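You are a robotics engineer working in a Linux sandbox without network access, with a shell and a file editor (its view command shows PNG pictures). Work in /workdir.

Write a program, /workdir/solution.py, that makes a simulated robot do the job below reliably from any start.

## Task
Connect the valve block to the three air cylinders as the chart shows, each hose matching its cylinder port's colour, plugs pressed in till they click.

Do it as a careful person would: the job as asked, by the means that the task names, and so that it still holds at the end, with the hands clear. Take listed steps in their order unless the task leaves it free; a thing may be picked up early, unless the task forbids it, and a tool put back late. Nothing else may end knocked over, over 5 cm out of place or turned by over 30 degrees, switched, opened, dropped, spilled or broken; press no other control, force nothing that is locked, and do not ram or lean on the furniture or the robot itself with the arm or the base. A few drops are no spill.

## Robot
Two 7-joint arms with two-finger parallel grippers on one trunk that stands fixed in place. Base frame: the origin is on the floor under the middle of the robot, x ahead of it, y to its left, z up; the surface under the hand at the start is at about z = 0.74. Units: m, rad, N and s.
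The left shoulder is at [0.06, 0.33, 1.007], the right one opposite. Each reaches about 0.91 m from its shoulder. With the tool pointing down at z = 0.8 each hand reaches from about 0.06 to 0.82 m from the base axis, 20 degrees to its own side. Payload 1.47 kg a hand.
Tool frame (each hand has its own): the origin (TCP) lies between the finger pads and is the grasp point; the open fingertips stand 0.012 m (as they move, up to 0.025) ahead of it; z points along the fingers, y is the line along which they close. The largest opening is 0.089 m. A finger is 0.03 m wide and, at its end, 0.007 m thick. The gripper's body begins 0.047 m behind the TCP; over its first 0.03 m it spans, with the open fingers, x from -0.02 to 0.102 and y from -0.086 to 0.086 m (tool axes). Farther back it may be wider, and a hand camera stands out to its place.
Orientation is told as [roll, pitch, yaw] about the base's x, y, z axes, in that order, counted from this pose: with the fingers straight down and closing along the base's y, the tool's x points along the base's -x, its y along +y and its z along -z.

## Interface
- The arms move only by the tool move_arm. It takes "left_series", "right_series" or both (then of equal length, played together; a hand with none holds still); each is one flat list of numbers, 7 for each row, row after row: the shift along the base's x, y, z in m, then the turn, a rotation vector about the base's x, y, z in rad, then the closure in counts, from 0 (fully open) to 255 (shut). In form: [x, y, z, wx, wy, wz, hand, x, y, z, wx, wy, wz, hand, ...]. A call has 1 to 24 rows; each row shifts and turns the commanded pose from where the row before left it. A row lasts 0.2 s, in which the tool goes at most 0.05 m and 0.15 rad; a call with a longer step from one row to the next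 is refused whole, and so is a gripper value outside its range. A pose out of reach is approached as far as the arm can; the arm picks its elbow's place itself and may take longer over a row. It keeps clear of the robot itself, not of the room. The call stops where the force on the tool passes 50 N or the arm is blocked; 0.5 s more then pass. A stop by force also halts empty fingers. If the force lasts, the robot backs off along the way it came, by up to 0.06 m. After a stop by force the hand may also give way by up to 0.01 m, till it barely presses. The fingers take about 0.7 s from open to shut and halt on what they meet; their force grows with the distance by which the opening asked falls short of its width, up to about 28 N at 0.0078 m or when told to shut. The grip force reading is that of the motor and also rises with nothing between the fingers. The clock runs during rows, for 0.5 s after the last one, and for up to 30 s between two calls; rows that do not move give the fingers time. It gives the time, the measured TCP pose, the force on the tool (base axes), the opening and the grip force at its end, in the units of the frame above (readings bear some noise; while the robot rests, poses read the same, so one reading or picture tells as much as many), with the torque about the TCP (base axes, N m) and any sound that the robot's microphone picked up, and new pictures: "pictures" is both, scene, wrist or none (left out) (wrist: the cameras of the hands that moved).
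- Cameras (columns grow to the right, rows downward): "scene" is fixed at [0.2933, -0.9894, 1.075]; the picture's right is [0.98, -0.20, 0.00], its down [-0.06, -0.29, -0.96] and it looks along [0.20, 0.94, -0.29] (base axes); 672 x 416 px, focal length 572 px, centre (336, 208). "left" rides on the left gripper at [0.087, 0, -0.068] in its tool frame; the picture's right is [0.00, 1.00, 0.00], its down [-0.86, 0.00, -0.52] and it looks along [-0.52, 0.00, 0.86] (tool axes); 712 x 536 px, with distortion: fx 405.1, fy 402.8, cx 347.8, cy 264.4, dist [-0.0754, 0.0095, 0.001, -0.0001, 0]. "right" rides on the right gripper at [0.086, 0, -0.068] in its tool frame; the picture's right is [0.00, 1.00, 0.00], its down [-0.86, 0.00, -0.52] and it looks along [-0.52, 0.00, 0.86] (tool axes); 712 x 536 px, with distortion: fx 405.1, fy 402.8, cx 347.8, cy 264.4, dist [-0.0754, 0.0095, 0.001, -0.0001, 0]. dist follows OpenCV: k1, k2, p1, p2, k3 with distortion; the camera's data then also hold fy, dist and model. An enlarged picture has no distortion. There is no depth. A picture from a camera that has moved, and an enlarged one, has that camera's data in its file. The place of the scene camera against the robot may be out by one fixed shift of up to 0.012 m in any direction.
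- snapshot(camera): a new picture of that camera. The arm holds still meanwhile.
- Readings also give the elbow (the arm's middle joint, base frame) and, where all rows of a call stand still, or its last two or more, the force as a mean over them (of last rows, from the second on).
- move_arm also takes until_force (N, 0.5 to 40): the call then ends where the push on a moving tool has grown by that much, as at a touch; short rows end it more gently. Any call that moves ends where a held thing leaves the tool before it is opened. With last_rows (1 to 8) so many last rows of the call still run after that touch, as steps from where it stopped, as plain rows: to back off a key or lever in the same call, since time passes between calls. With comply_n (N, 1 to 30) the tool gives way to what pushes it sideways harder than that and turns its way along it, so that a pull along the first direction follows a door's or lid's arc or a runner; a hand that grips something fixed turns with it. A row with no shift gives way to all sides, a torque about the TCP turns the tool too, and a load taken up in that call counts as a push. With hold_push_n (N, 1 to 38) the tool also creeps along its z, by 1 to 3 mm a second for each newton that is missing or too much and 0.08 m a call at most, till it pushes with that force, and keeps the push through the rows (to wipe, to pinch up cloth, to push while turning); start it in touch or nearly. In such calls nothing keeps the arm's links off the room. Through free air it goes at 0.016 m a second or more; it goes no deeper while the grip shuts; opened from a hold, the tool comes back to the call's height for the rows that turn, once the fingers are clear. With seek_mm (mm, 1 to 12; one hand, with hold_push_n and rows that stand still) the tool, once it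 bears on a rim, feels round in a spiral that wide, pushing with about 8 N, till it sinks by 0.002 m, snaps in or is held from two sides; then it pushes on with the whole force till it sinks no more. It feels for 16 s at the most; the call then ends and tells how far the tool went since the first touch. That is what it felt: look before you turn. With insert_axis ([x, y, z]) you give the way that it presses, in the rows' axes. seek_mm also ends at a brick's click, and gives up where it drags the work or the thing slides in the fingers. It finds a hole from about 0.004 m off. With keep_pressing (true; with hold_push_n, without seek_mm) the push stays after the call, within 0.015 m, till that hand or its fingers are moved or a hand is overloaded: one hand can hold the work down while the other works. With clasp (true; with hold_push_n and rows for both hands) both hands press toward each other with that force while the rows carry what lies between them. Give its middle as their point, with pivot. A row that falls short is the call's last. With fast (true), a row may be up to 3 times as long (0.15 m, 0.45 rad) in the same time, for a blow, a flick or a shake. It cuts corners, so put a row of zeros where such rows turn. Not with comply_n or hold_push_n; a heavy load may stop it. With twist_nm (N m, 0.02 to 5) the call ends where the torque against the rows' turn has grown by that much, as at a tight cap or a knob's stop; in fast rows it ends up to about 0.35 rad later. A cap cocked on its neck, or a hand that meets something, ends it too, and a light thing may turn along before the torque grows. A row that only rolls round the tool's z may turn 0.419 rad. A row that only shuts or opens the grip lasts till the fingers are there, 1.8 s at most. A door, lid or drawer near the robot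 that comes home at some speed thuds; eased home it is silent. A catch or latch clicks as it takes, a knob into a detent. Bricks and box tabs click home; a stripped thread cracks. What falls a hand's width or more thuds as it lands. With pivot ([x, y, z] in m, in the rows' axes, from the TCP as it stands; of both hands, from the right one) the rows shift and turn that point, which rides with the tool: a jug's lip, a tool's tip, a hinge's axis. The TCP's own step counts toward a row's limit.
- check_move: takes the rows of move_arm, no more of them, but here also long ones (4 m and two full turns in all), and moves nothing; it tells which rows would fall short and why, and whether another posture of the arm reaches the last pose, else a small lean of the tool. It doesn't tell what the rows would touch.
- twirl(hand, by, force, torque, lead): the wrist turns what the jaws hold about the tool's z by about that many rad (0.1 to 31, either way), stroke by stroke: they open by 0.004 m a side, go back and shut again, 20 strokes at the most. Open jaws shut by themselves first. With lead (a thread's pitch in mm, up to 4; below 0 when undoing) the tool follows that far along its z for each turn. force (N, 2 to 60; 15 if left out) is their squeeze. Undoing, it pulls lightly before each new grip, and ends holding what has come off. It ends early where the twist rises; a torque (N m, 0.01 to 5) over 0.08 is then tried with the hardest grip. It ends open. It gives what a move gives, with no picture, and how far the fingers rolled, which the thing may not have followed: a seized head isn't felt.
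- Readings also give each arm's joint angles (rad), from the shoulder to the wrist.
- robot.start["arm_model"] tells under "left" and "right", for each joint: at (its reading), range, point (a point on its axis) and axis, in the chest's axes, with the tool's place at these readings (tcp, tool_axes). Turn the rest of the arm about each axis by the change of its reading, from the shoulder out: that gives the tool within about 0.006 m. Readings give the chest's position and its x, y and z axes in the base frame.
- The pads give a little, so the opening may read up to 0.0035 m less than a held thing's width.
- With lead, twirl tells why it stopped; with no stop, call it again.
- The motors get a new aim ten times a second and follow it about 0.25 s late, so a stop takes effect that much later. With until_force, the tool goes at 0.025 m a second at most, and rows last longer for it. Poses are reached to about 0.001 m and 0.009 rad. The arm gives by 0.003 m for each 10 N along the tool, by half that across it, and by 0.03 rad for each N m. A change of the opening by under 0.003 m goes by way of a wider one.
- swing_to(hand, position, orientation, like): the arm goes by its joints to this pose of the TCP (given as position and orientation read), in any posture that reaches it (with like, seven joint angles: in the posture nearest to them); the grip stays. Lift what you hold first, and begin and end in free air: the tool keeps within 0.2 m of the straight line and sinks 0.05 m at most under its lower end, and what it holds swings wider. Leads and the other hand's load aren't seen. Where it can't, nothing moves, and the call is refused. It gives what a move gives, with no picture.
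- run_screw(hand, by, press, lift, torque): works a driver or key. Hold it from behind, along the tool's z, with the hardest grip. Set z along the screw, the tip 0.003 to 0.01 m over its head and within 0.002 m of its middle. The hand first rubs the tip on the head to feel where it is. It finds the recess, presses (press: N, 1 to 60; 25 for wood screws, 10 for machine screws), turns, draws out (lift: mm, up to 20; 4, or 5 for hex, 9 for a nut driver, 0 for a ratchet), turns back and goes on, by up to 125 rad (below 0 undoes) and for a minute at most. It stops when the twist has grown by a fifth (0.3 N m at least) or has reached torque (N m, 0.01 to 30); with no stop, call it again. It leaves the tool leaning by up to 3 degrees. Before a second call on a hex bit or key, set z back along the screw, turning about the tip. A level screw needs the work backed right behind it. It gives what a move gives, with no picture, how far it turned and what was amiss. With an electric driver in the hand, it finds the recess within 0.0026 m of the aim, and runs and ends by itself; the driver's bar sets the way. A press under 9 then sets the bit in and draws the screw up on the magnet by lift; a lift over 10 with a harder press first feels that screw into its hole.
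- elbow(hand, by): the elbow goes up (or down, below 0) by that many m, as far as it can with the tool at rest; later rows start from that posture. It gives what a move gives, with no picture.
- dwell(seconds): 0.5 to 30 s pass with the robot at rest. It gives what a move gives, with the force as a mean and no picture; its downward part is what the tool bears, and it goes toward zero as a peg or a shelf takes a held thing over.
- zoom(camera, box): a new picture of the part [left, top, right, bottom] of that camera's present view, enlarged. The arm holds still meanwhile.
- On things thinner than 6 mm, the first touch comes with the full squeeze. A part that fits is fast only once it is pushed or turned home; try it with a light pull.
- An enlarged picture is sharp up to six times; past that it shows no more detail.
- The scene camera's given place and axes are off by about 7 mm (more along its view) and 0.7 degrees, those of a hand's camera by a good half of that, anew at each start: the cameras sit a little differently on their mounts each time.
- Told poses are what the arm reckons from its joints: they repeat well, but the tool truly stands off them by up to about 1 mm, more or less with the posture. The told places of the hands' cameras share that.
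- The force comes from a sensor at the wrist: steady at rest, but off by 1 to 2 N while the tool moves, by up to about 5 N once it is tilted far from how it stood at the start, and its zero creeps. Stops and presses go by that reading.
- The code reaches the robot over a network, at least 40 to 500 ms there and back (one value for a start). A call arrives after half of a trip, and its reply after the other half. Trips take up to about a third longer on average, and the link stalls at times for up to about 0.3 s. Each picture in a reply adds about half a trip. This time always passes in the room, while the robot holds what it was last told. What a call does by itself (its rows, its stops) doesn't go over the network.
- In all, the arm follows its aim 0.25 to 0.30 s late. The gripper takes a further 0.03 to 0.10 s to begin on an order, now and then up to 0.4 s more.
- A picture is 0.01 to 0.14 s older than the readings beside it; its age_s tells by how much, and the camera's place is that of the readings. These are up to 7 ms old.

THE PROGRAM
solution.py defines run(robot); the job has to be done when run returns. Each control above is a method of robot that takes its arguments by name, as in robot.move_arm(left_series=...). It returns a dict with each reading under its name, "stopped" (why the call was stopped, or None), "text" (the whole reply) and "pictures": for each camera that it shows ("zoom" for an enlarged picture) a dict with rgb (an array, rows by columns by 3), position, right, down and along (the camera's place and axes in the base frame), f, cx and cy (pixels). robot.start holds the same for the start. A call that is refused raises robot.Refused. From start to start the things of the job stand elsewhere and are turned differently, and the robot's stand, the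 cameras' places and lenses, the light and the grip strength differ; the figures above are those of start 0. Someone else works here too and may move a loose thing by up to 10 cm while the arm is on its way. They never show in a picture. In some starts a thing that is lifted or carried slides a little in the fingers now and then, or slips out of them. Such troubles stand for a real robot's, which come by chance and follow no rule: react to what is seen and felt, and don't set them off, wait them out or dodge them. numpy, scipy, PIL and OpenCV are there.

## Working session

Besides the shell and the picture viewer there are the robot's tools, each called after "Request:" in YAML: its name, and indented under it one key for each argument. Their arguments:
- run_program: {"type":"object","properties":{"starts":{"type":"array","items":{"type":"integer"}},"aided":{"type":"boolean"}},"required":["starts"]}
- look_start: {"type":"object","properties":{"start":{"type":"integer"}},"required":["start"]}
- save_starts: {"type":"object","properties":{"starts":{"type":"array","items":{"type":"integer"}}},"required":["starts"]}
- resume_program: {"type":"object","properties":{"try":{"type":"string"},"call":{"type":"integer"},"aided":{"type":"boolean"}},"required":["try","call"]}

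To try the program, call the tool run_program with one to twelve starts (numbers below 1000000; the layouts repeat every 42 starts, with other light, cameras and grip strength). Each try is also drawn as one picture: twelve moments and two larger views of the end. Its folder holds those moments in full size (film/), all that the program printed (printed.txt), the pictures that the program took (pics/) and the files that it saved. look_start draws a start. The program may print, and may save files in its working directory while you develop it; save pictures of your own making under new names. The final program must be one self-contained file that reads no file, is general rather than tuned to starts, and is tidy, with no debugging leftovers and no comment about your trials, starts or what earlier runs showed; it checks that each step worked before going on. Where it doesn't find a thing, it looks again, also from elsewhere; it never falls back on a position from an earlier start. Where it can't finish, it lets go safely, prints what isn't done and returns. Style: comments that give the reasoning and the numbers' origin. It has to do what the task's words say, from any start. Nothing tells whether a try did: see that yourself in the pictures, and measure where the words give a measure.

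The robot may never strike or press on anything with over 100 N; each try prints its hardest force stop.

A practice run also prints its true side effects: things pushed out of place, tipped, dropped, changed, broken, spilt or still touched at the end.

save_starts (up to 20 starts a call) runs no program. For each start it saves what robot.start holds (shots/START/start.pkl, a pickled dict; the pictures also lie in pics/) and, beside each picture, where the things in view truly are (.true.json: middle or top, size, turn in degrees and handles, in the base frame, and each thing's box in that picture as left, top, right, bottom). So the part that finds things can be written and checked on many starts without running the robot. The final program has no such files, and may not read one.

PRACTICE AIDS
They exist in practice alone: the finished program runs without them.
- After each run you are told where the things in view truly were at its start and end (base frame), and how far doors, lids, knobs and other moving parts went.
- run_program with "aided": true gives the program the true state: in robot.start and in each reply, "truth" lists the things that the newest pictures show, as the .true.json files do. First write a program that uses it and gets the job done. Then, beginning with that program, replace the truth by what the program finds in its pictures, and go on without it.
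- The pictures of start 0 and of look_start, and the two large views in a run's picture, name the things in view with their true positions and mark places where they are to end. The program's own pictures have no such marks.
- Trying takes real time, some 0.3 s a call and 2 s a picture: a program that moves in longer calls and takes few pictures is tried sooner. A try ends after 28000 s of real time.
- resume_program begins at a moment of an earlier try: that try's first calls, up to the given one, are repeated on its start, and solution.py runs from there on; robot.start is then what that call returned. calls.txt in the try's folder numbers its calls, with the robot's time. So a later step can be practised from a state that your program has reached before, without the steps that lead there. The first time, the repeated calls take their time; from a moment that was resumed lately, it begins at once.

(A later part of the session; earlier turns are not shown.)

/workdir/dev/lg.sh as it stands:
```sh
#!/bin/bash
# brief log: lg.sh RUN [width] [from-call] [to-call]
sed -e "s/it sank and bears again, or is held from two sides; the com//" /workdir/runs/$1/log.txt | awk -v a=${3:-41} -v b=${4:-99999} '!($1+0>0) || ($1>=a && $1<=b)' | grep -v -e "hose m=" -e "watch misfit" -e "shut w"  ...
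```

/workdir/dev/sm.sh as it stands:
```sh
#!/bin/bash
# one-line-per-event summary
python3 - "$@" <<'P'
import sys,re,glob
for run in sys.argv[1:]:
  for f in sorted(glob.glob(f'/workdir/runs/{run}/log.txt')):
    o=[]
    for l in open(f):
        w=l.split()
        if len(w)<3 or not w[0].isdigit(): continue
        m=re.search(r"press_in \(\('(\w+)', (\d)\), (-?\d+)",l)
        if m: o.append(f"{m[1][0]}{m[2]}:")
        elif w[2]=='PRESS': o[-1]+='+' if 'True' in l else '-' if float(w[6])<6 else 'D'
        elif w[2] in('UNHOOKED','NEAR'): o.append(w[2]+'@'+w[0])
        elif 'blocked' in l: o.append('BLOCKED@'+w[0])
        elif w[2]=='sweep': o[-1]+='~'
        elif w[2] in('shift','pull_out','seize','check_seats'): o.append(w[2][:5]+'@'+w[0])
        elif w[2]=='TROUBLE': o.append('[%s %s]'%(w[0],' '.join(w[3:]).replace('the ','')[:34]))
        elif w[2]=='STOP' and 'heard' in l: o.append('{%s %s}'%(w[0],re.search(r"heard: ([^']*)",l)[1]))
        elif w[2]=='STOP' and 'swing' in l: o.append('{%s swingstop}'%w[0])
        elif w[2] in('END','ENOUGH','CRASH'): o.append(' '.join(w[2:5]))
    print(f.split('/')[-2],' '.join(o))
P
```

Request:
run_program:
  starts: [76,77,78,79,80,81,82,83,108,113]
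  aided: false

```text
start 76: the program ran to its end; ended at 2342 s after 964 calls; force stops 0; side effects: none; picture: runs/037_start76/film.png
truly, at the start (base frame, m): blue air hose middle [0.656, 0.08, 0.743]; blue hose plug middle [0.543, 0.149, 0.747], turned -111.0 degrees; blue hose plug middle [0.53, 0.087, 0.747], turned -108.0 degrees; red air hose middle [0.601, -0.354, 0.743]; red hose plug middle [0.49, -0.288, 0.747], turned -110.0 degrees; red hose plug middle [0.474, -0.332, 0.747], turned -110.0 degrees; blue air hose middle [0.608, 0.151, 0.745]; blue hose plug middle [0.474, 0.156, 0.747], turned -83.0 degrees; blue hose plug middle [0.493, 0.11, 0.747], turned -87.0 degrees; blue air hose middle [0.748, 0.326, 0.743]; blue hose plug middle [0.62, 0.325, 0.747], turned -79.0 degrees; blue hose plug middle [0.629, 0.279, 0.747], turned -79.0 degrees; red air hose middle [0.751, -0.385, 0.773]; red hose plug middle [0.634, -0.362, 0.747], turned -92.0 degrees; red hose plug middle [0.633, -0.41, 0.747], turned -91.0 degrees; red air hose middle [0.621, -0.506, 0.743]
truly, at the end (base frame, m): blue air hose middle [0.616, -0.027, 0.836]; blue hose plug middle [0.528, 0.0, 0.787], turned -102.0 degrees; blue hose plug middle [0.62, -0.105, 0.787], turned -42.0 degrees; red air hose middle [0.597, -0.097, 0.834]; red hose plug middle [0.528, -0.21, 0.787], turned -80.0 degrees; red hose plug middle [0.7, -0.105, 0.787], turned -35.0 degrees; blue air hose middle [0.531, -0.187, 0.799]; blue hose plug middle [0.528, -0.084, 0.787], turned -89.0 degrees; blue hose plug middle [0.62, -0.2, 0.787], turned -26.0 degrees; blue air hose middle [0.606, -0.091, 0.885]; blue hose plug middle [0.528, -0.125, 0.789], turned -147.0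 degrees; blue hose plug middle [0.62, -0.01, 0.787], turned -164.0 degrees; red air hose middle [0.616, -0.048, 0.874]; red hose plug middle [0.528, -0.042, 0.787], turned -90.0 degrees; red hose plug middle [0.7, -0.01, 0.787], turned -35.0 degrees; red air hose middle [0.621, -0.159, 0.886]

start 77: the program ran to its end; ended at 1740 s after 892 calls; force stops 0; side effects: none; picture: runs/037_start77/film.png
truly, at the start (base frame, m): blue air hose middle [0.695, 0.156, 0.743]; blue hose plug middle [0.59, 0.23, 0.747], turned -115.0 degrees; blue hose plug middle [0.571, 0.187, 0.747], turned -115.0 degrees; red air hose middle [0.646, -0.246, 0.743]; red hose plug middle [0.527, -0.197, 0.747], turned -103.0 degrees; red hose plug middle [0.518, -0.242, 0.747], turned -102.0 degrees; blue air hose middle [0.612, 0.264, 0.743]; blue hose plug middle [0.496, 0.319, 0.747], turned -105.0 degrees; blue hose plug middle [0.484, 0.274, 0.747], turned -105.0 degrees; blue air hose middle [0.544, 0.364, 0.743]; blue hose plug middle [0.42, 0.397, 0.747], turned -94.0 degrees; blue hose plug middle [0.417, 0.35, 0.747], turned -94.0 degrees; red air hose middle [0.53, -0.19, 0.743]; red hose plug middle [0.402, -0.178, 0.747], turned -85.0 degrees; red hose plug middle [0.407, -0.225, 0.747], turned -85.0 degrees; red air hose middle [0.553, -0.323, 0.743]
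truly, at the end (base frame, m): blue air hose middle [0.582, -0.024, 0.813]; blue hose plug middle [0.57, -0.1, 0.787], turned 69.0 degrees; blue hose plug middle [0.478, 0.016, 0.787], turned -83.0 degrees; red air hose middle [0.588, 0.027, 0.828]; red hose plug middle [0.65, 0.09, 0.787], turned 171.0 degrees; red hose plug middle [0.478, 0.058, 0.787], turned -83.0 degrees; blue air hose middle [0.509, -0.007, 0.851]; blue hose plug middle [0.57, -0.004, 0.787], turned 154.0 degrees; blue hose plug middle [0.478, 0.1, 0.787], turned -100.0 degrees; blue air hose middle [0.568, 0.054, 0.847]; blue hose plug middle [0.478, -0.026, 0.787], turned 124.0 degrees; blue hose plug middle [0.57, 0.09, 0.787], turned -149.0 degrees; red air hose middle [0.582, -0.029, 0.824]; red hose plug middle [0.478, -0.11, 0.787], turned -79.0 degrees; red hose plug middle [0.65, -0.005, 0.787], turned -3.0 degrees; red air hose middle [0.57, -0.057, 0.884]

start 78: the program ran to its end; ended at 2631 s after 1192 calls; force stops 0; side effects: none; picture: runs/037_start78/film.png
truly, at the start (base frame, m): blue air hose middle [0.603, 0.182, 0.743]; blue hose plug middle [0.488, 0.124, 0.747], turned -52.0 degrees; blue hose plug middle [0.517, 0.087, 0.747], turned -52.0 degrees; red air hose middle [0.568, -0.381, 0.743]; red hose plug middle [0.469, -0.3, 0.747], turned -119.0 degrees; red hose plug middle [0.446, -0.341, 0.747], turned -119.0 degrees; blue air hose middle [0.587, 0.282, 0.743]; blue hose plug middle [0.466, 0.241, 0.747], turned -61.0 degrees; blue hose plug middle [0.489, 0.2, 0.747], turned -61.0 degrees; blue air hose middle [0.61, 0.394, 0.743]; blue hose plug middle [0.485, 0.364, 0.747], turned -66.0 degrees; blue hose plug middle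 [0.504, 0.322, 0.747], turned -66.0 degrees; red air hose middle [0.57, -0.457, 0.743]; red hose plug middle [0.454, -0.402, 0.747], turned -105.0 degrees; red hose plug middle [0.442, -0.448, 0.747], turned -105.0 degrees; red air hose middle [0.649, -0.605, 0.743]
truly, at the end (base frame, m): blue air hose middle [0.609, -0.151, 0.817]; blue hose plug middle [0.528, -0.084, 0.787], turned -81.0 degrees; blue hose plug middle [0.62, -0.2, 0.787], turned 20.0 degrees; red air hose middle [0.61, 0.041, 0.821]; red hose plug middle [0.528, -0.042, 0.787], turned -75.0 degrees; red hose plug middle [0.7, -0.01, 0.787], turned 92.0 degrees; blue air hose middle [0.526, -0.097, 0.829]; blue hose plug middle [0.62, -0.105, 0.788], turned 89.0 degrees; blue hose plug middle [0.528, 0.0, 0.787], turned -101.0 degrees; blue air hose middle [0.617, -0.104, 0.842]; blue hose plug middle [0.528, -0.125, 0.787], turned -159.0 degrees; blue hose plug middle [0.62, -0.01, 0.787], turned -152.0 degrees; red air hose middle [0.584, -0.103, 0.832]; red hose plug middle [0.528, -0.21, 0.787], turned 47.0 degrees; red hose plug middle [0.7, -0.105, 0.787], turned 38.0 degrees; red air hose middle [0.619, -0.16, 0.887]

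start 79: the program ran to its end; ended at 3219 s after 1501 calls; force stops 0; side effects: none; picture: runs/037_start79/film.png
truly, at the start (base frame, m): blue air hose middle [0.741, 0.214, 0.743]; blue hose plug middle [0.618, 0.181, 0.747], turned -68.0 degrees; blue hose plug middle [0.636, 0.137, 0.747], turned -65.0 degrees; red air hose middle [0.64, -0.214, 0.745]; red hose plug middle [0.51, -0.204, 0.747], turned -76.0 degrees; red hose plug middle [0.521, -0.25, 0.747], turned -76.0 degrees; blue air hose middle [0.602, 0.187, 0.745]; blue hose plug middle [0.506, 0.254, 0.747], turned -115.0 degrees; blue hose plug middle [0.485, 0.211, 0.747], turned -116.0 degrees; blue air hose middle [0.747, 0.307, 0.743]; blue hose plug middle [0.625, 0.361, 0.747], turned -106.0 degrees; blue hose plug middle [0.623, 0.308, 0.747], turned -106.0 degrees; red air hose middle [0.708, -0.296, 0.743]; red hose plug middle [0.591, -0.348, 0.747], turned -56.0 degrees; red hose plug middle [0.617, -0.387, 0.747], turned -56.0 degrees; red air hose middle [0.754, -0.479, 0.743]
truly, at the end (base frame, m): blue air hose middle [0.662, 0.037, 0.857]; blue hose plug middle [0.67, -0.054, 0.788], turned 55.0 degrees; blue hose plug middle [0.578, 0.05, 0.787], turned -103.0 degrees; red air hose middle [0.679, -0.008, 0.887]; red hose plug middle [0.75, 0.04, 0.787], turned 167.0 degrees; red hose plug middle [0.578, 0.008, 0.787], turned -77.0 degrees; blue air hose middle [0.64, -0.07, 0.845]; blue hose plug middle [0.67, -0.15, 0.787], turned 122.0 degrees; blue hose plug middle [0.578, -0.034, 0.787], turned -80.0 degrees; blue air hose middle [0.67, 0.32, 0.743]; blue hose plug middle [0.56, 0.439, 0.747], turned -129.0 degrees; blue hose plug middle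 [0.558, 0.213, 0.747], turned -62.0 degrees; red air hose middle [0.681, -0.131, 0.816]; red hose plug middle [0.578, -0.16, 0.787], turned -85.0 degrees; red hose plug middle [0.75, -0.055, 0.787], turned 144.0 degrees; red air hose middle [0.683, -0.188, 0.837]

start 80: the program ran to its end; ended at 1901 s after 899 calls; force stops 0; side effects: none; picture: runs/037_start80/film.png
truly, at the start (base frame, m): blue air hose middle [0.485, 0.163, 0.743]; blue hose plug middle [0.364, 0.207, 0.747], turned -99.0 degrees; blue hose plug middle [0.356, 0.16, 0.747], turned -99.0 degrees; red air hose middle [0.664, -0.302, 0.743]; red hose plug middle [0.559, -0.227, 0.747], turned -115.0 degrees; red hose plug middle [0.539, -0.269, 0.747], turned -115.0 degrees; blue air hose middle [0.653, 0.259, 0.743]; blue hose plug middle [0.527, 0.278, 0.747], turned -88.0 degrees; blue hose plug middle [0.528, 0.231, 0.747], turned -88.0 degrees; blue air hose middle [0.519, 0.312, 0.743]; blue hose plug middle [0.42, 0.371, 0.747], turned -129.0 degrees; blue hose plug middle [0.391, 0.334, 0.747], turned -129.0 degrees; red air hose middle [0.459, -0.361, 0.745]; red hose plug middle [0.355, -0.285, 0.747], turned -118.0 degrees; red hose plug middle [0.337, -0.326, 0.747], turned -117.0 degrees; red air hose middle [0.482, -0.384, 0.744]
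truly, at the end (base frame, m): blue air hose middle [0.506, -0.048, 0.875]; blue hose plug middle [0.428, -0.076, 0.787], turned -132.0 degrees; blue hose plug middle [0.52, 0.04, 0.787], turned 176.0 degrees; red air hose middle [0.51, 0.009, 0.848]; red hose plug middle [0.428, 0.008, 0.787], turned -77.0 degrees; red hose plug middle [0.6, 0.04, 0.787], turned -17.0 degrees; blue air hose middle [0.486, -0.138, 0.801]; blue hose plug middle [0.52, -0.15, 0.787], turned -146.0 degrees; blue hose plug middle [0.428, -0.034, 0.787], turned -81.0 degrees; blue air hose middle [0.533, 0.021, 0.825]; blue hose plug middle [0.52, -0.055, 0.787], turned -125.0 degrees; blue hose plug middle [0.428, 0.05, 0.787], turned -97.0 degrees; red air hose middle [0.5, -0.046, 0.822]; red hose plug middle [0.428, -0.16, 0.787], turned -80.0 degrees; red hose plug middle [0.6, -0.055, 0.787], turned -2.0 degrees; red air hose middle [0.498, -0.096, 0.834]

start 81: the program ran to its end; ended at 2868 s after 1451 calls; force stops 0; side effects: none; picture: runs/037_start81/film.png
truly, at the start (base frame, m): blue air hose middle [0.641, 0.14, 0.743]; blue hose plug middle [0.532, 0.207, 0.747], turned -112.0 degrees; blue hose plug middle [0.515, 0.163, 0.747], turned -112.0 degrees; red air hose middle [0.482, -0.195, 0.743]; red hose plug middle [0.352, -0.19, 0.747], turned -84.0 degrees; red hose plug middle [0.361, -0.236, 0.747], turned -78.0 degrees; blue air hose middle [0.504, 0.225, 0.743]; blue hose plug middle [0.4, 0.25, 0.747], turned -121.0 degrees; blue hose plug middle [0.376, 0.21, 0.747], turned -121.0 degrees; blue air hose middle [0.495, 0.389, 0.743]; blue hose plug middle [0.394, 0.468, 0.747], turned -117.0 degrees; blue hose plug middle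 [0.372, 0.427, 0.747], turned -117.0 degrees; red air hose middle [0.562, -0.234, 0.743]; red hose plug middle [0.45, -0.289, 0.747], turned -56.0 degrees; red hose plug middle [0.462, -0.316, 0.747], turned -58.0 degrees; red air hose middle [0.494, -0.464, 0.743]
truly, at the end (base frame, m): blue air hose middle [0.425, -0.088, 0.81]; blue hose plug middle [0.52, -0.1, 0.787], turned -153.0 degrees; blue hose plug middle [0.428, 0.016, 0.787], turned -109.0 degrees; red air hose middle [0.516, 0.142, 0.793]; red hose plug middle [0.428, 0.058, 0.787], turned -78.0 degrees; red hose plug middle [0.6, 0.09, 0.788], turned -44.0 degrees; blue air hose middle [0.441, 0.016, 0.869]; blue hose plug middle [0.428, 0.1, 0.787], turned -101.0 degrees; blue hose plug middle [0.52, -0.004, 0.787], turned -119.0 degrees; blue air hose middle [0.514, -0.002, 0.866]; blue hose plug middle [0.428, -0.026, 0.787], turned -126.0 degrees; blue hose plug middle [0.52, 0.09, 0.787], turned -144.0 degrees; red air hose middle [0.539, -0.03, 0.864]; red hose plug middle [0.6, -0.1, 0.788], turned 158.0 degrees; red hose plug middle [0.428, -0.068, 0.787], turned 50.0 degrees; red air hose middle [0.543, -0.047, 0.802]

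start 82: the program ran to its end; ended at 1959 s after 962 calls; force stops 0; side effects: none; picture: runs/037_start82/film.png
truly, at the start (base frame, m): blue air hose middle [0.563, 0.13, 0.743]; blue hose plug middle [0.437, 0.167, 0.747], turned -77.0 degrees; blue hose plug middle [0.448, 0.121, 0.747], turned -77.0 degrees; red air hose middle [0.691, -0.306, 0.744]; red hose plug middle [0.564, -0.293, 0.747], turned -85.0 degrees; red hose plug middle [0.567, -0.34, 0.747], turned -84.0 degrees; blue air hose middle [0.646, 0.086, 0.745]; blue hose plug middle [0.55, 0.168, 0.747], turned -122.0 degrees; blue hose plug middle [0.525, 0.128, 0.747], turned -122.0 degrees; blue air hose middle [0.565, 0.209, 0.743]; blue hose plug middle [0.473, 0.299, 0.747], turned -124.0 degrees; blue hose plug middle [0.447, 0.26, 0.747], turned -124.0 degrees; red air hose middle [0.583, -0.353, 0.743]; red hose plug middle [0.455, -0.357, 0.747], turned -77.0 degrees; red hose plug middle [0.465, -0.403, 0.747], turned -77.0 degrees; red air hose middle [0.61, -0.471, 0.743]
truly, at the end (base frame, m): blue air hose middle [0.613, -0.021, 0.83]; blue hose plug middle [0.62, -0.105, 0.787], turned 152.0 degrees; blue hose plug middle [0.528, 0.0, 0.787], turned -100.0 degrees; red air hose middle [0.633, 0.023, 0.829]; red hose plug middle [0.528, -0.042, 0.787], turned -73.0 degrees; red hose plug middle [0.7, -0.01, 0.787], turned -4.0 degrees; blue air hose middle [0.54, -0.19, 0.813]; blue hose plug middle [0.528, -0.083, 0.787], turned -83.0 degrees; blue hose plug middle [0.62, -0.2, 0.787], turned 30.0 degrees; blue air hose middle [0.606, -0.097, 0.875]; blue hose plug middle [0.528, -0.126, 0.787], turned -140.0 degrees; blue hose plug middle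 [0.62, -0.01, 0.787], turned -152.0 degrees; red air hose middle [0.631, -0.169, 0.816]; red hose plug middle [0.528, -0.21, 0.787], turned -76.0 degrees; red hose plug middle [0.7, -0.105, 0.787], turned 46.0 degrees; red air hose middle [0.625, -0.139, 0.87]

start 83: the program ran to its end; ended at 2251 s after 1193 calls; force stops 0; side effects: none; picture: runs/037_start83/film.png
truly, at the start (base frame, m): blue air hose middle [0.479, 0.199, 0.745]; blue hose plug middle [0.369, 0.245, 0.747], turned -117.0 degrees; blue hose plug middle [0.348, 0.203, 0.747], turned -117.0 degrees; red air hose middle [0.474, -0.156, 0.743]; red hose plug middle [0.346, -0.153, 0.747], turned -81.0 degrees; red hose plug middle [0.353, -0.199, 0.747], turned -81.0 degrees; blue air hose middle [0.493, 0.327, 0.743]; blue hose plug middle [0.379, 0.385, 0.747], turned -106.0 degrees; blue hose plug middle [0.366, 0.34, 0.747], turned -106.0 degrees; blue air hose middle [0.672, 0.51, 0.743]; blue hose plug middle [0.545, 0.486, 0.747], turned -69.0 degrees; blue hose plug middle [0.562, 0.443, 0.747], turned -69.0 degrees; red air hose middle [0.609, -0.313, 0.743]; red hose plug middle [0.504, -0.239, 0.747], turned -115.0 degrees; red hose plug middle [0.484, -0.281, 0.747], turned -115.0 degrees; red air hose middle [0.505, -0.378, 0.743]
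truly, at the end (base frame, m): blue air hose middle [0.53, 0.123, 0.829]; blue hose plug middle [0.52, 0.046, 0.789], turned 173.0 degrees; blue hose plug middle [0.428, 0.15, 0.787], turned -90.0 degrees; red air hose middle [0.506, 0.188, 0.811]; red hose plug middle [0.428, 0.108, 0.787], turned -77.0 degrees; red hose plug middle [0.6, 0.14, 0.787], turned -34.0 degrees; blue air hose middle [0.493, -0.039, 0.806]; blue hose plug middle [0.52, -0.05, 0.788], turned -102.0 degrees; blue hose plug middle [0.428, 0.066, 0.787], turned -81.0 degrees; blue air hose middle [0.516, 0.048, 0.866]; blue hose plug middle [0.428, 0.025, 0.787], turned -170.0 degrees; blue hose plug middle [0.52, 0.14, 0.787], turned -144.0 degrees; red air hose middle [0.495, 0.035, 0.806]; red hose plug middle [0.428, -0.06, 0.787], turned -74.0 degrees; red hose plug middle [0.6, 0.045, 0.787], turned -170.0 degrees; red air hose middle [0.523, 0.014, 0.861]

start 108: the program ran to its end; ended at 1989 s after 1021 calls; force stops 0; side effects: none; picture: runs/037_start108/film.png
truly, at the start (base frame, m): blue air hose middle [0.407, 0.027, 0.77]; blue hose plug middle [0.343, 0.094, 0.747], turned -95.0 degrees; blue hose plug middle [0.27, 0.021, 0.729], turned -42.0 degrees; red air hose middle [0.494, -0.344, 0.745]; red hose plug middle [0.366, -0.291, 0.747], turned -105.0 degrees; red hose plug middle [0.375, -0.349, 0.747], turned -106.0 degrees; blue air hose middle [0.496, 0.199, 0.743]; blue hose plug middle [0.37, 0.225, 0.747], turned -91.0 degrees; blue hose plug middle [0.369, 0.178, 0.747], turned -91.0 degrees; blue air hose middle [0.544, 0.312, 0.743]; blue hose plug middle [0.416, 0.299, 0.747], turned -73.0 degrees; blue hose plug middle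 [0.43, 0.254, 0.747], turned -73.0 degrees; red air hose middle [0.573, -0.42, 0.743]; red hose plug middle [0.464, -0.354, 0.747], turned -106.0 degrees; red hose plug middle [0.446, -0.399, 0.747], turned -110.0 degrees; red air hose middle [0.564, -0.54, 0.743]
truly, at the end (base frame, m): blue air hose middle [0.467, 0.004, 0.837]; blue hose plug middle [0.428, -0.076, 0.787], turned -44.0 degrees; blue hose plug middle [0.52, 0.04, 0.787], turned -96.0 degrees; red air hose middle [0.517, 0.092, 0.825]; red hose plug middle [0.428, 0.008, 0.787], turned -89.0 degrees; red hose plug middle [0.6, 0.04, 0.787], turned -20.0 degrees; blue air hose middle [0.468, -0.029, 0.893]; blue hose plug middle [0.52, -0.055, 0.787], turned -176.0 degrees; blue hose plug middle [0.428, 0.05, 0.787], turned -88.0 degrees; blue air hose middle [0.485, -0.141, 0.796]; blue hose plug middle [0.52, -0.15, 0.787], turned -149.0 degrees; blue hose plug middle [0.428, -0.034, 0.787], turned -90.0 degrees; red air hose middle [0.511, -0.055, 0.811]; red hose plug middle [0.428, -0.16, 0.787], turned -98.0 degrees; red hose plug middle [0.6, -0.055, 0.787], turned -75.0 degrees; red air hose middle [0.524, -0.089, 0.867]

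start 113: the program ran to its end; ended at 1583 s after 797 calls; force stops 0; side effects: none; picture: runs/037_start113/film.png
truly, at the start (base frame, m): blue air hose middle [0.691, 0.189, 0.743]; blue hose plug middle [0.594, 0.223, 0.747], turned -119.0 degrees; blue hose plug middle [0.571, 0.182, 0.747], turned -119.0 degrees; red air hose middle [0.657, -0.209, 0.743]; red hose plug middle [0.548, -0.185, 0.747], turned -76.0 degrees; red hose plug middle [0.559, -0.231, 0.747], turned -76.0 degrees; blue air hose middle [0.535, 0.263, 0.743]; blue hose plug middle [0.418, 0.305, 0.747], turned -107.0 degrees; blue hose plug middle [0.404, 0.26, 0.747], turned -107.0 degrees; blue air hose middle [0.592, 0.407, 0.743]; blue hose plug middle [0.478, 0.465, 0.747], turned -106.0 degrees; blue hose plug middle [0.465, 0.419, 0.747], turned -106.0 degrees; red air hose middle [0.568, -0.199, 0.746]; red hose plug middle [0.442, -0.222, 0.747], turned -66.0 degrees; red hose plug middle [0.462, -0.265, 0.747], turned -66.0 degrees; red air hose middle [0.513, -0.307, 0.743]
truly, at the end (base frame, m): blue air hose middle [0.563, -0.021, 0.824]; blue hose plug middle [0.478, 0.016, 0.787], turned -83.0 degrees; blue hose plug middle [0.57, -0.1, 0.787], turned -7.0 degrees; red air hose middle [0.596, -0.027, 0.876]; red hose plug middle [0.478, -0.11, 0.787], turned -80.0 degrees; red hose plug middle [0.65, -0.005, 0.787], turned 17.0 degrees; blue air hose middle [0.542, 0.047, 0.905]; blue hose plug middle [0.57, -0.004, 0.788], turned 142.0 degrees; blue hose plug middle [0.478, 0.1, 0.787], turned -103.0 degrees; blue air hose middle [0.561, 0.006, 0.877]; blue hose plug middle [0.478, -0.025, 0.787], turned 172.0 degrees; blue hose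 plug middle [0.57, 0.09, 0.787], turned -154.0 degrees; red air hose middle [0.586, 0.014, 0.833]; red hose plug middle [0.478, 0.058, 0.787], turned -83.0 degrees; red hose plug middle [0.65, 0.09, 0.787], turned 3.0 degrees; red air hose middle [0.571, -0.054, 0.883]
```

```bash
cd /workdir/dev; cp -r p p_v037; ./sm.sh '037_*'; for d in ../runs/037_*; do echo $d; tail -n 3 $d/printed.txt | cut -c1-200; done
```

```text
037_start108 shift@73 v1:--+ r0:+ {230 thud} {231 swingstop} [231 left arm was stopped on its way] v2:+ b2:-----+ [422 right hand is held back by a hose] v5:+ r1:+ v0:+ b1:+ r2:+ v4:+ {755 thud} [756 left hand is held back by a hose] b0:-+ [847 fingers did not close on barrel] [874 fingers did not close on barrel] shift@890 v3:-+ check@998 END real 3292
037_start113 v1:+ r0:+ v2:+ b2:-+ v5:--+ r1:+ v0:+ b1:+ r2:+ v4:+ b0:+ v3:-+ check@781 END real 2617
037_start76 {85 thud} [86 right hand is held back by a hose] v1:+ r0:+ v2:+ b2:+ v5:+ NEAR@379 r1:+ v0:+ UNHOOKED@532 [539 left hand is held back by a hose] shift@554 b1:+ r2:-+ v4:+ [761 left arm has no free way there] [784 left arm has no free way there] NEAR@826 b0:+ v3:+ check@935 END real 3640
037_start77 v1:+ r0:+ v2:----DD~+ b2:+ v5:+ r1:DD~---+ v0:+ b1:+ r2:+ v4:+ b0:+ v3:+ check@861 END real 2967
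037_start78 v1:+ r0:+ v2:+ shift@241 [280 fingers did not close on barrel] b2:+ v5:+ r1:+ v0:+ b1:+ UNHOOKED@587 [598 left hand is held back by a hose] [604 left hand is held back by a hose] {605 pop} {606 thud} pull_@630 seize@630 {637 pop} r1:+ shift@702 pull_@702 seize@702 {710 pop} r1:+ shift@777 v5:+ r2:+ v4:+ b0:+ shift@1035 v3:+ check@1148 END real 4111
037_start79 v1:+ r0:----+ v2:+ b2: [315 plug has slid too far in fingers] b2:+ v5:+ r1:+ v0:+ b1:+ r2:+ [650 left arm has no free way there] [650 left arm has no free way there] [650 left arm has no free way there] shift@667 v4:+ [753 left arm has no free way there] [780 left arm has no free way there] [805 left arm has no free way there] [828 left arm has no free way there] [851 left arm has no free way there] [874 left arm has no free way there] [895 left arm has no free way there] [920 left arm has no free way there] [943 left arm has no free way there] [966 left arm has no free way there] [991 left arm has no free way there] [1014 left arm has no free way there] [1037 left arm has no free way there] [1060 left arm has no free way there] [1081 fingers met something on their way] [1098 fingers met something on their way] shift@1111 [1153 left arm has no free way there] [1176 left arm has no free way there] [1197 left arm has no free way there] [1220 left arm has no free way there] [1243 left arm has no free way there] [1268 left arm has no free way there] [1291 left arm has no free way there] [1314 left arm has no free way there] [1337 left arm has no free way there] [1360 left arm has no free way there] [1383 left arm has no free way there] [1406 left arm has no free way there] [1427 left arm has no free way there] [1448 left arm has no free way there] [1471 left arm has no free way there] [1496 left arm has no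 free way there] ENOUGH real 4755
037_start80 v1:+ r0:--+ v2:+ b2:----+ v5:+ r1:-~-~+ v0:+ b1:+ {577 thud} shift@597 r2:+ v4:+ b0:+ v3:+ check@868 END real 3522
037_start81 v1:+ shift@117 r0:+ [212 left hand is held back by a hose] v2:+ shift@282 [295 left hand is held back by a hose] shift@315 [327 left hand is held back by a hose] [354 fingers did not close on barrel] [382 fingers did not close on barrel] shift@398 pull_@430 seize@430 {438 pop} [439 right arm has no free way there] {443 thud} shift@463 v2:DD [555 plug did not get over its port] shift@572 [608 fingers did not close on barrel] v2:----+ b2:+ v5:+ r1:- [868 plug has slid too far in fingers] r1:+ v0:+ b1:--+ shift@1070 r2:-DD~---+ v4:+ b0:+ v3:----+ check@1429 END real 4588
037_start82 v1:+ r0:+ v2:+ b2:----+ v5:+ r1:+ v0:----+ b1:+ r2:+ v4:+ b0:--+ [819 fingers met something on their way] v3:-D+ check@932 END real 3251
037_start83 v1:+ [124 fingers met something on their way] r0:+ v2:+ b2:+ v5:+ [369 hose slipped out of fingers] r1:DD~---DD~-- [539 plug did not click in] r1:----+ v0:+ shift@714 b1:------D [828 plug did not click in] shift@847 b1:+ r2:+ v4:+ b0:+ v3:+ check@1161 END real 3926
../runs/037_start108
../runs/037_start113
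../runs/037_start76
../runs/037_start77
../runs/037_start78
../runs/037_start79
../runs/037_start80
../runs/037_start81
../runs/037_start82
../runs/037_start83
```

View /workdir/runs/037_start79/film.png

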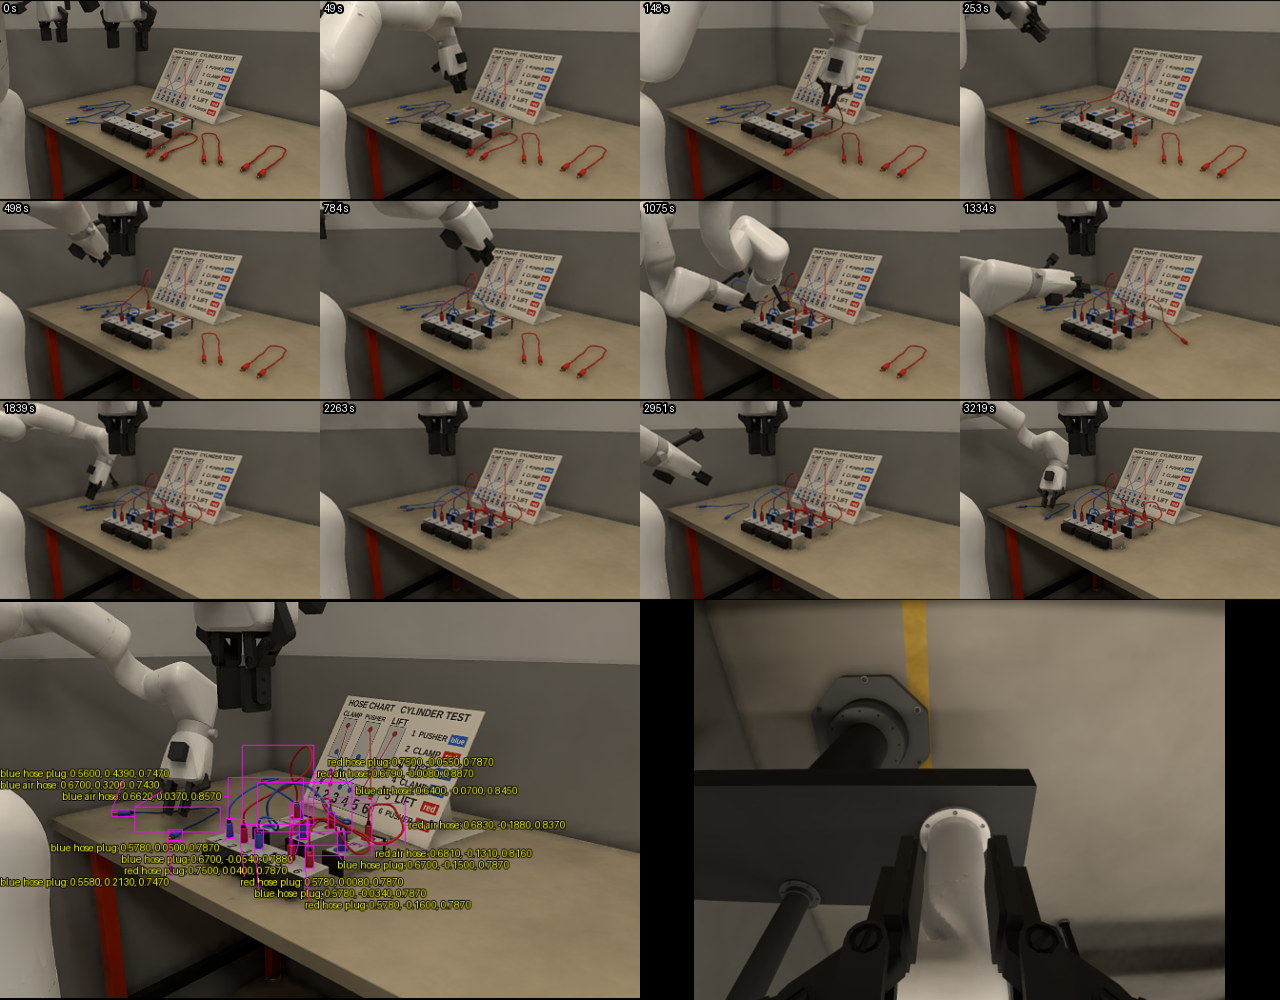

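```bash
cd /workdir/dev; ./lg.sh 037_start79 200 725 810
```

```text
 726 1521.0 PRESS right True depth 12.6 off along -0.5 across 0.0 Fend [ 4.9 1. -0.2] | 4/1 6/3 9/3 10/6 11/10 14/9 16/12S 16/15 16/-0
 732 1529.7 look blue
 747 1551.8 connect (2, (blue, 0))
 747 1551.8 take_plug (left, < [0.631 0.308 0.747] [-0.98 0.22 -0. ] 0.71>, angle 62)
 753 1574.2 travel: the left arm has no free way there [0.07 0.36 0.82] to [0.07 0.23 0.89]
 753 1574.2 lay_down (left)
 753 1574.2 travel: the left arm has no free way there [0.07 0.36 0.82] to [-0. 0.39 0.84]
 753 1574.2 travel: the left arm has no free way there [0.07 0.36 0.82] to [0.01 0.4 0.84]
 753 1574.2 travel: the left arm has no free way there [0.07 0.36 0.82] to [-0. 0.4 0.84]
 753 1574.2 travel: the left arm has no free way there [0.07 0.36 0.82] to [-0. 0.32 0.84]
 753 1574.2 TROUBLE the left arm has no free way there
 754 1580.8 STOP move_arm stopped in row 4 (left hand): F changed by as much as was asked [] [-0.2, 0.8, 0.5]
 756 1584.2 look blue
 759 1598.2 felt left 14s 1/142/1 1/155/1
 770 1610.5 connect (2, (blue, 0))
 770 1610.5 take_plug (left, < [0.63 0.308 0.747] [-0.98 0.22 -0. ] 0.65>, angle 62)
 775 1641.0 felt left 30s 1/185/0 1/153/1
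 780 1648.1 travel: the left arm has no free way there [0.07 0.36 0.82] to [0.07 0.23 0.89]
 780 1648.1 lay_down (left)
 780 1648.1 travel: the left arm has no free way there [0.07 0.36 0.82] to [-0.01 0.36 0.84]
 780 1648.1 travel: the left arm has no free way there [0.07 0.36 0.82] to [-0. 0.34 0.84]
 780 1648.1 travel: the left arm has no free way there [0.07 0.36 0.82] to [-0. 0.44 0.84]
 780 1648.1 travel: the left arm has no free way there [0.07 0.36 0.82] to [0. 0.45 0.84]
 780 1648.1 TROUBLE the left arm has no free way there
 781 1654.3 STOP move_arm stopped in row 4 (left hand): F changed by as much as was asked [] [-0.1, 0.3, 0.7]
 783 1657.7 look blue
 797 1674.9 connect (2, (blue, 0))
 797 1674.9 take_plug (left, < [0.63 0.308 0.747] [-0.97 0.23 0. ] 0.65>, angle 62)
 805 1698.2 travel: the left arm has no free way there [0.07 0.36 0.82] to [0.07 0.23 0.89]
 805 1698.2 lay_down (left)
 805 1698.2 travel: the left arm has no free way there [0.07 0.36 0.82] to [0. 0.26 0.84]
 805 1698.2 travel: the left arm has no free way there [0.07 0.36 0.82] to [-0.01 0.28 0.84]
 805 1698.2 travel: the left arm has no free way there [0.07 0.36 0.82] to [0. 0.27 0.84]
 805 1698.2 travel: the left arm has no free way there [0.07 0.36 0.82] to [-0.01 0.31 0.84]
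 805 1698.2 TROUBLE the left arm has no free way there
 806 1705.1 STOP move_arm stopped in row 4 (left hand): F changed by as much as was asked [] [-1.1, 0.7, 1.0]
 808 1708.5 look blue
```

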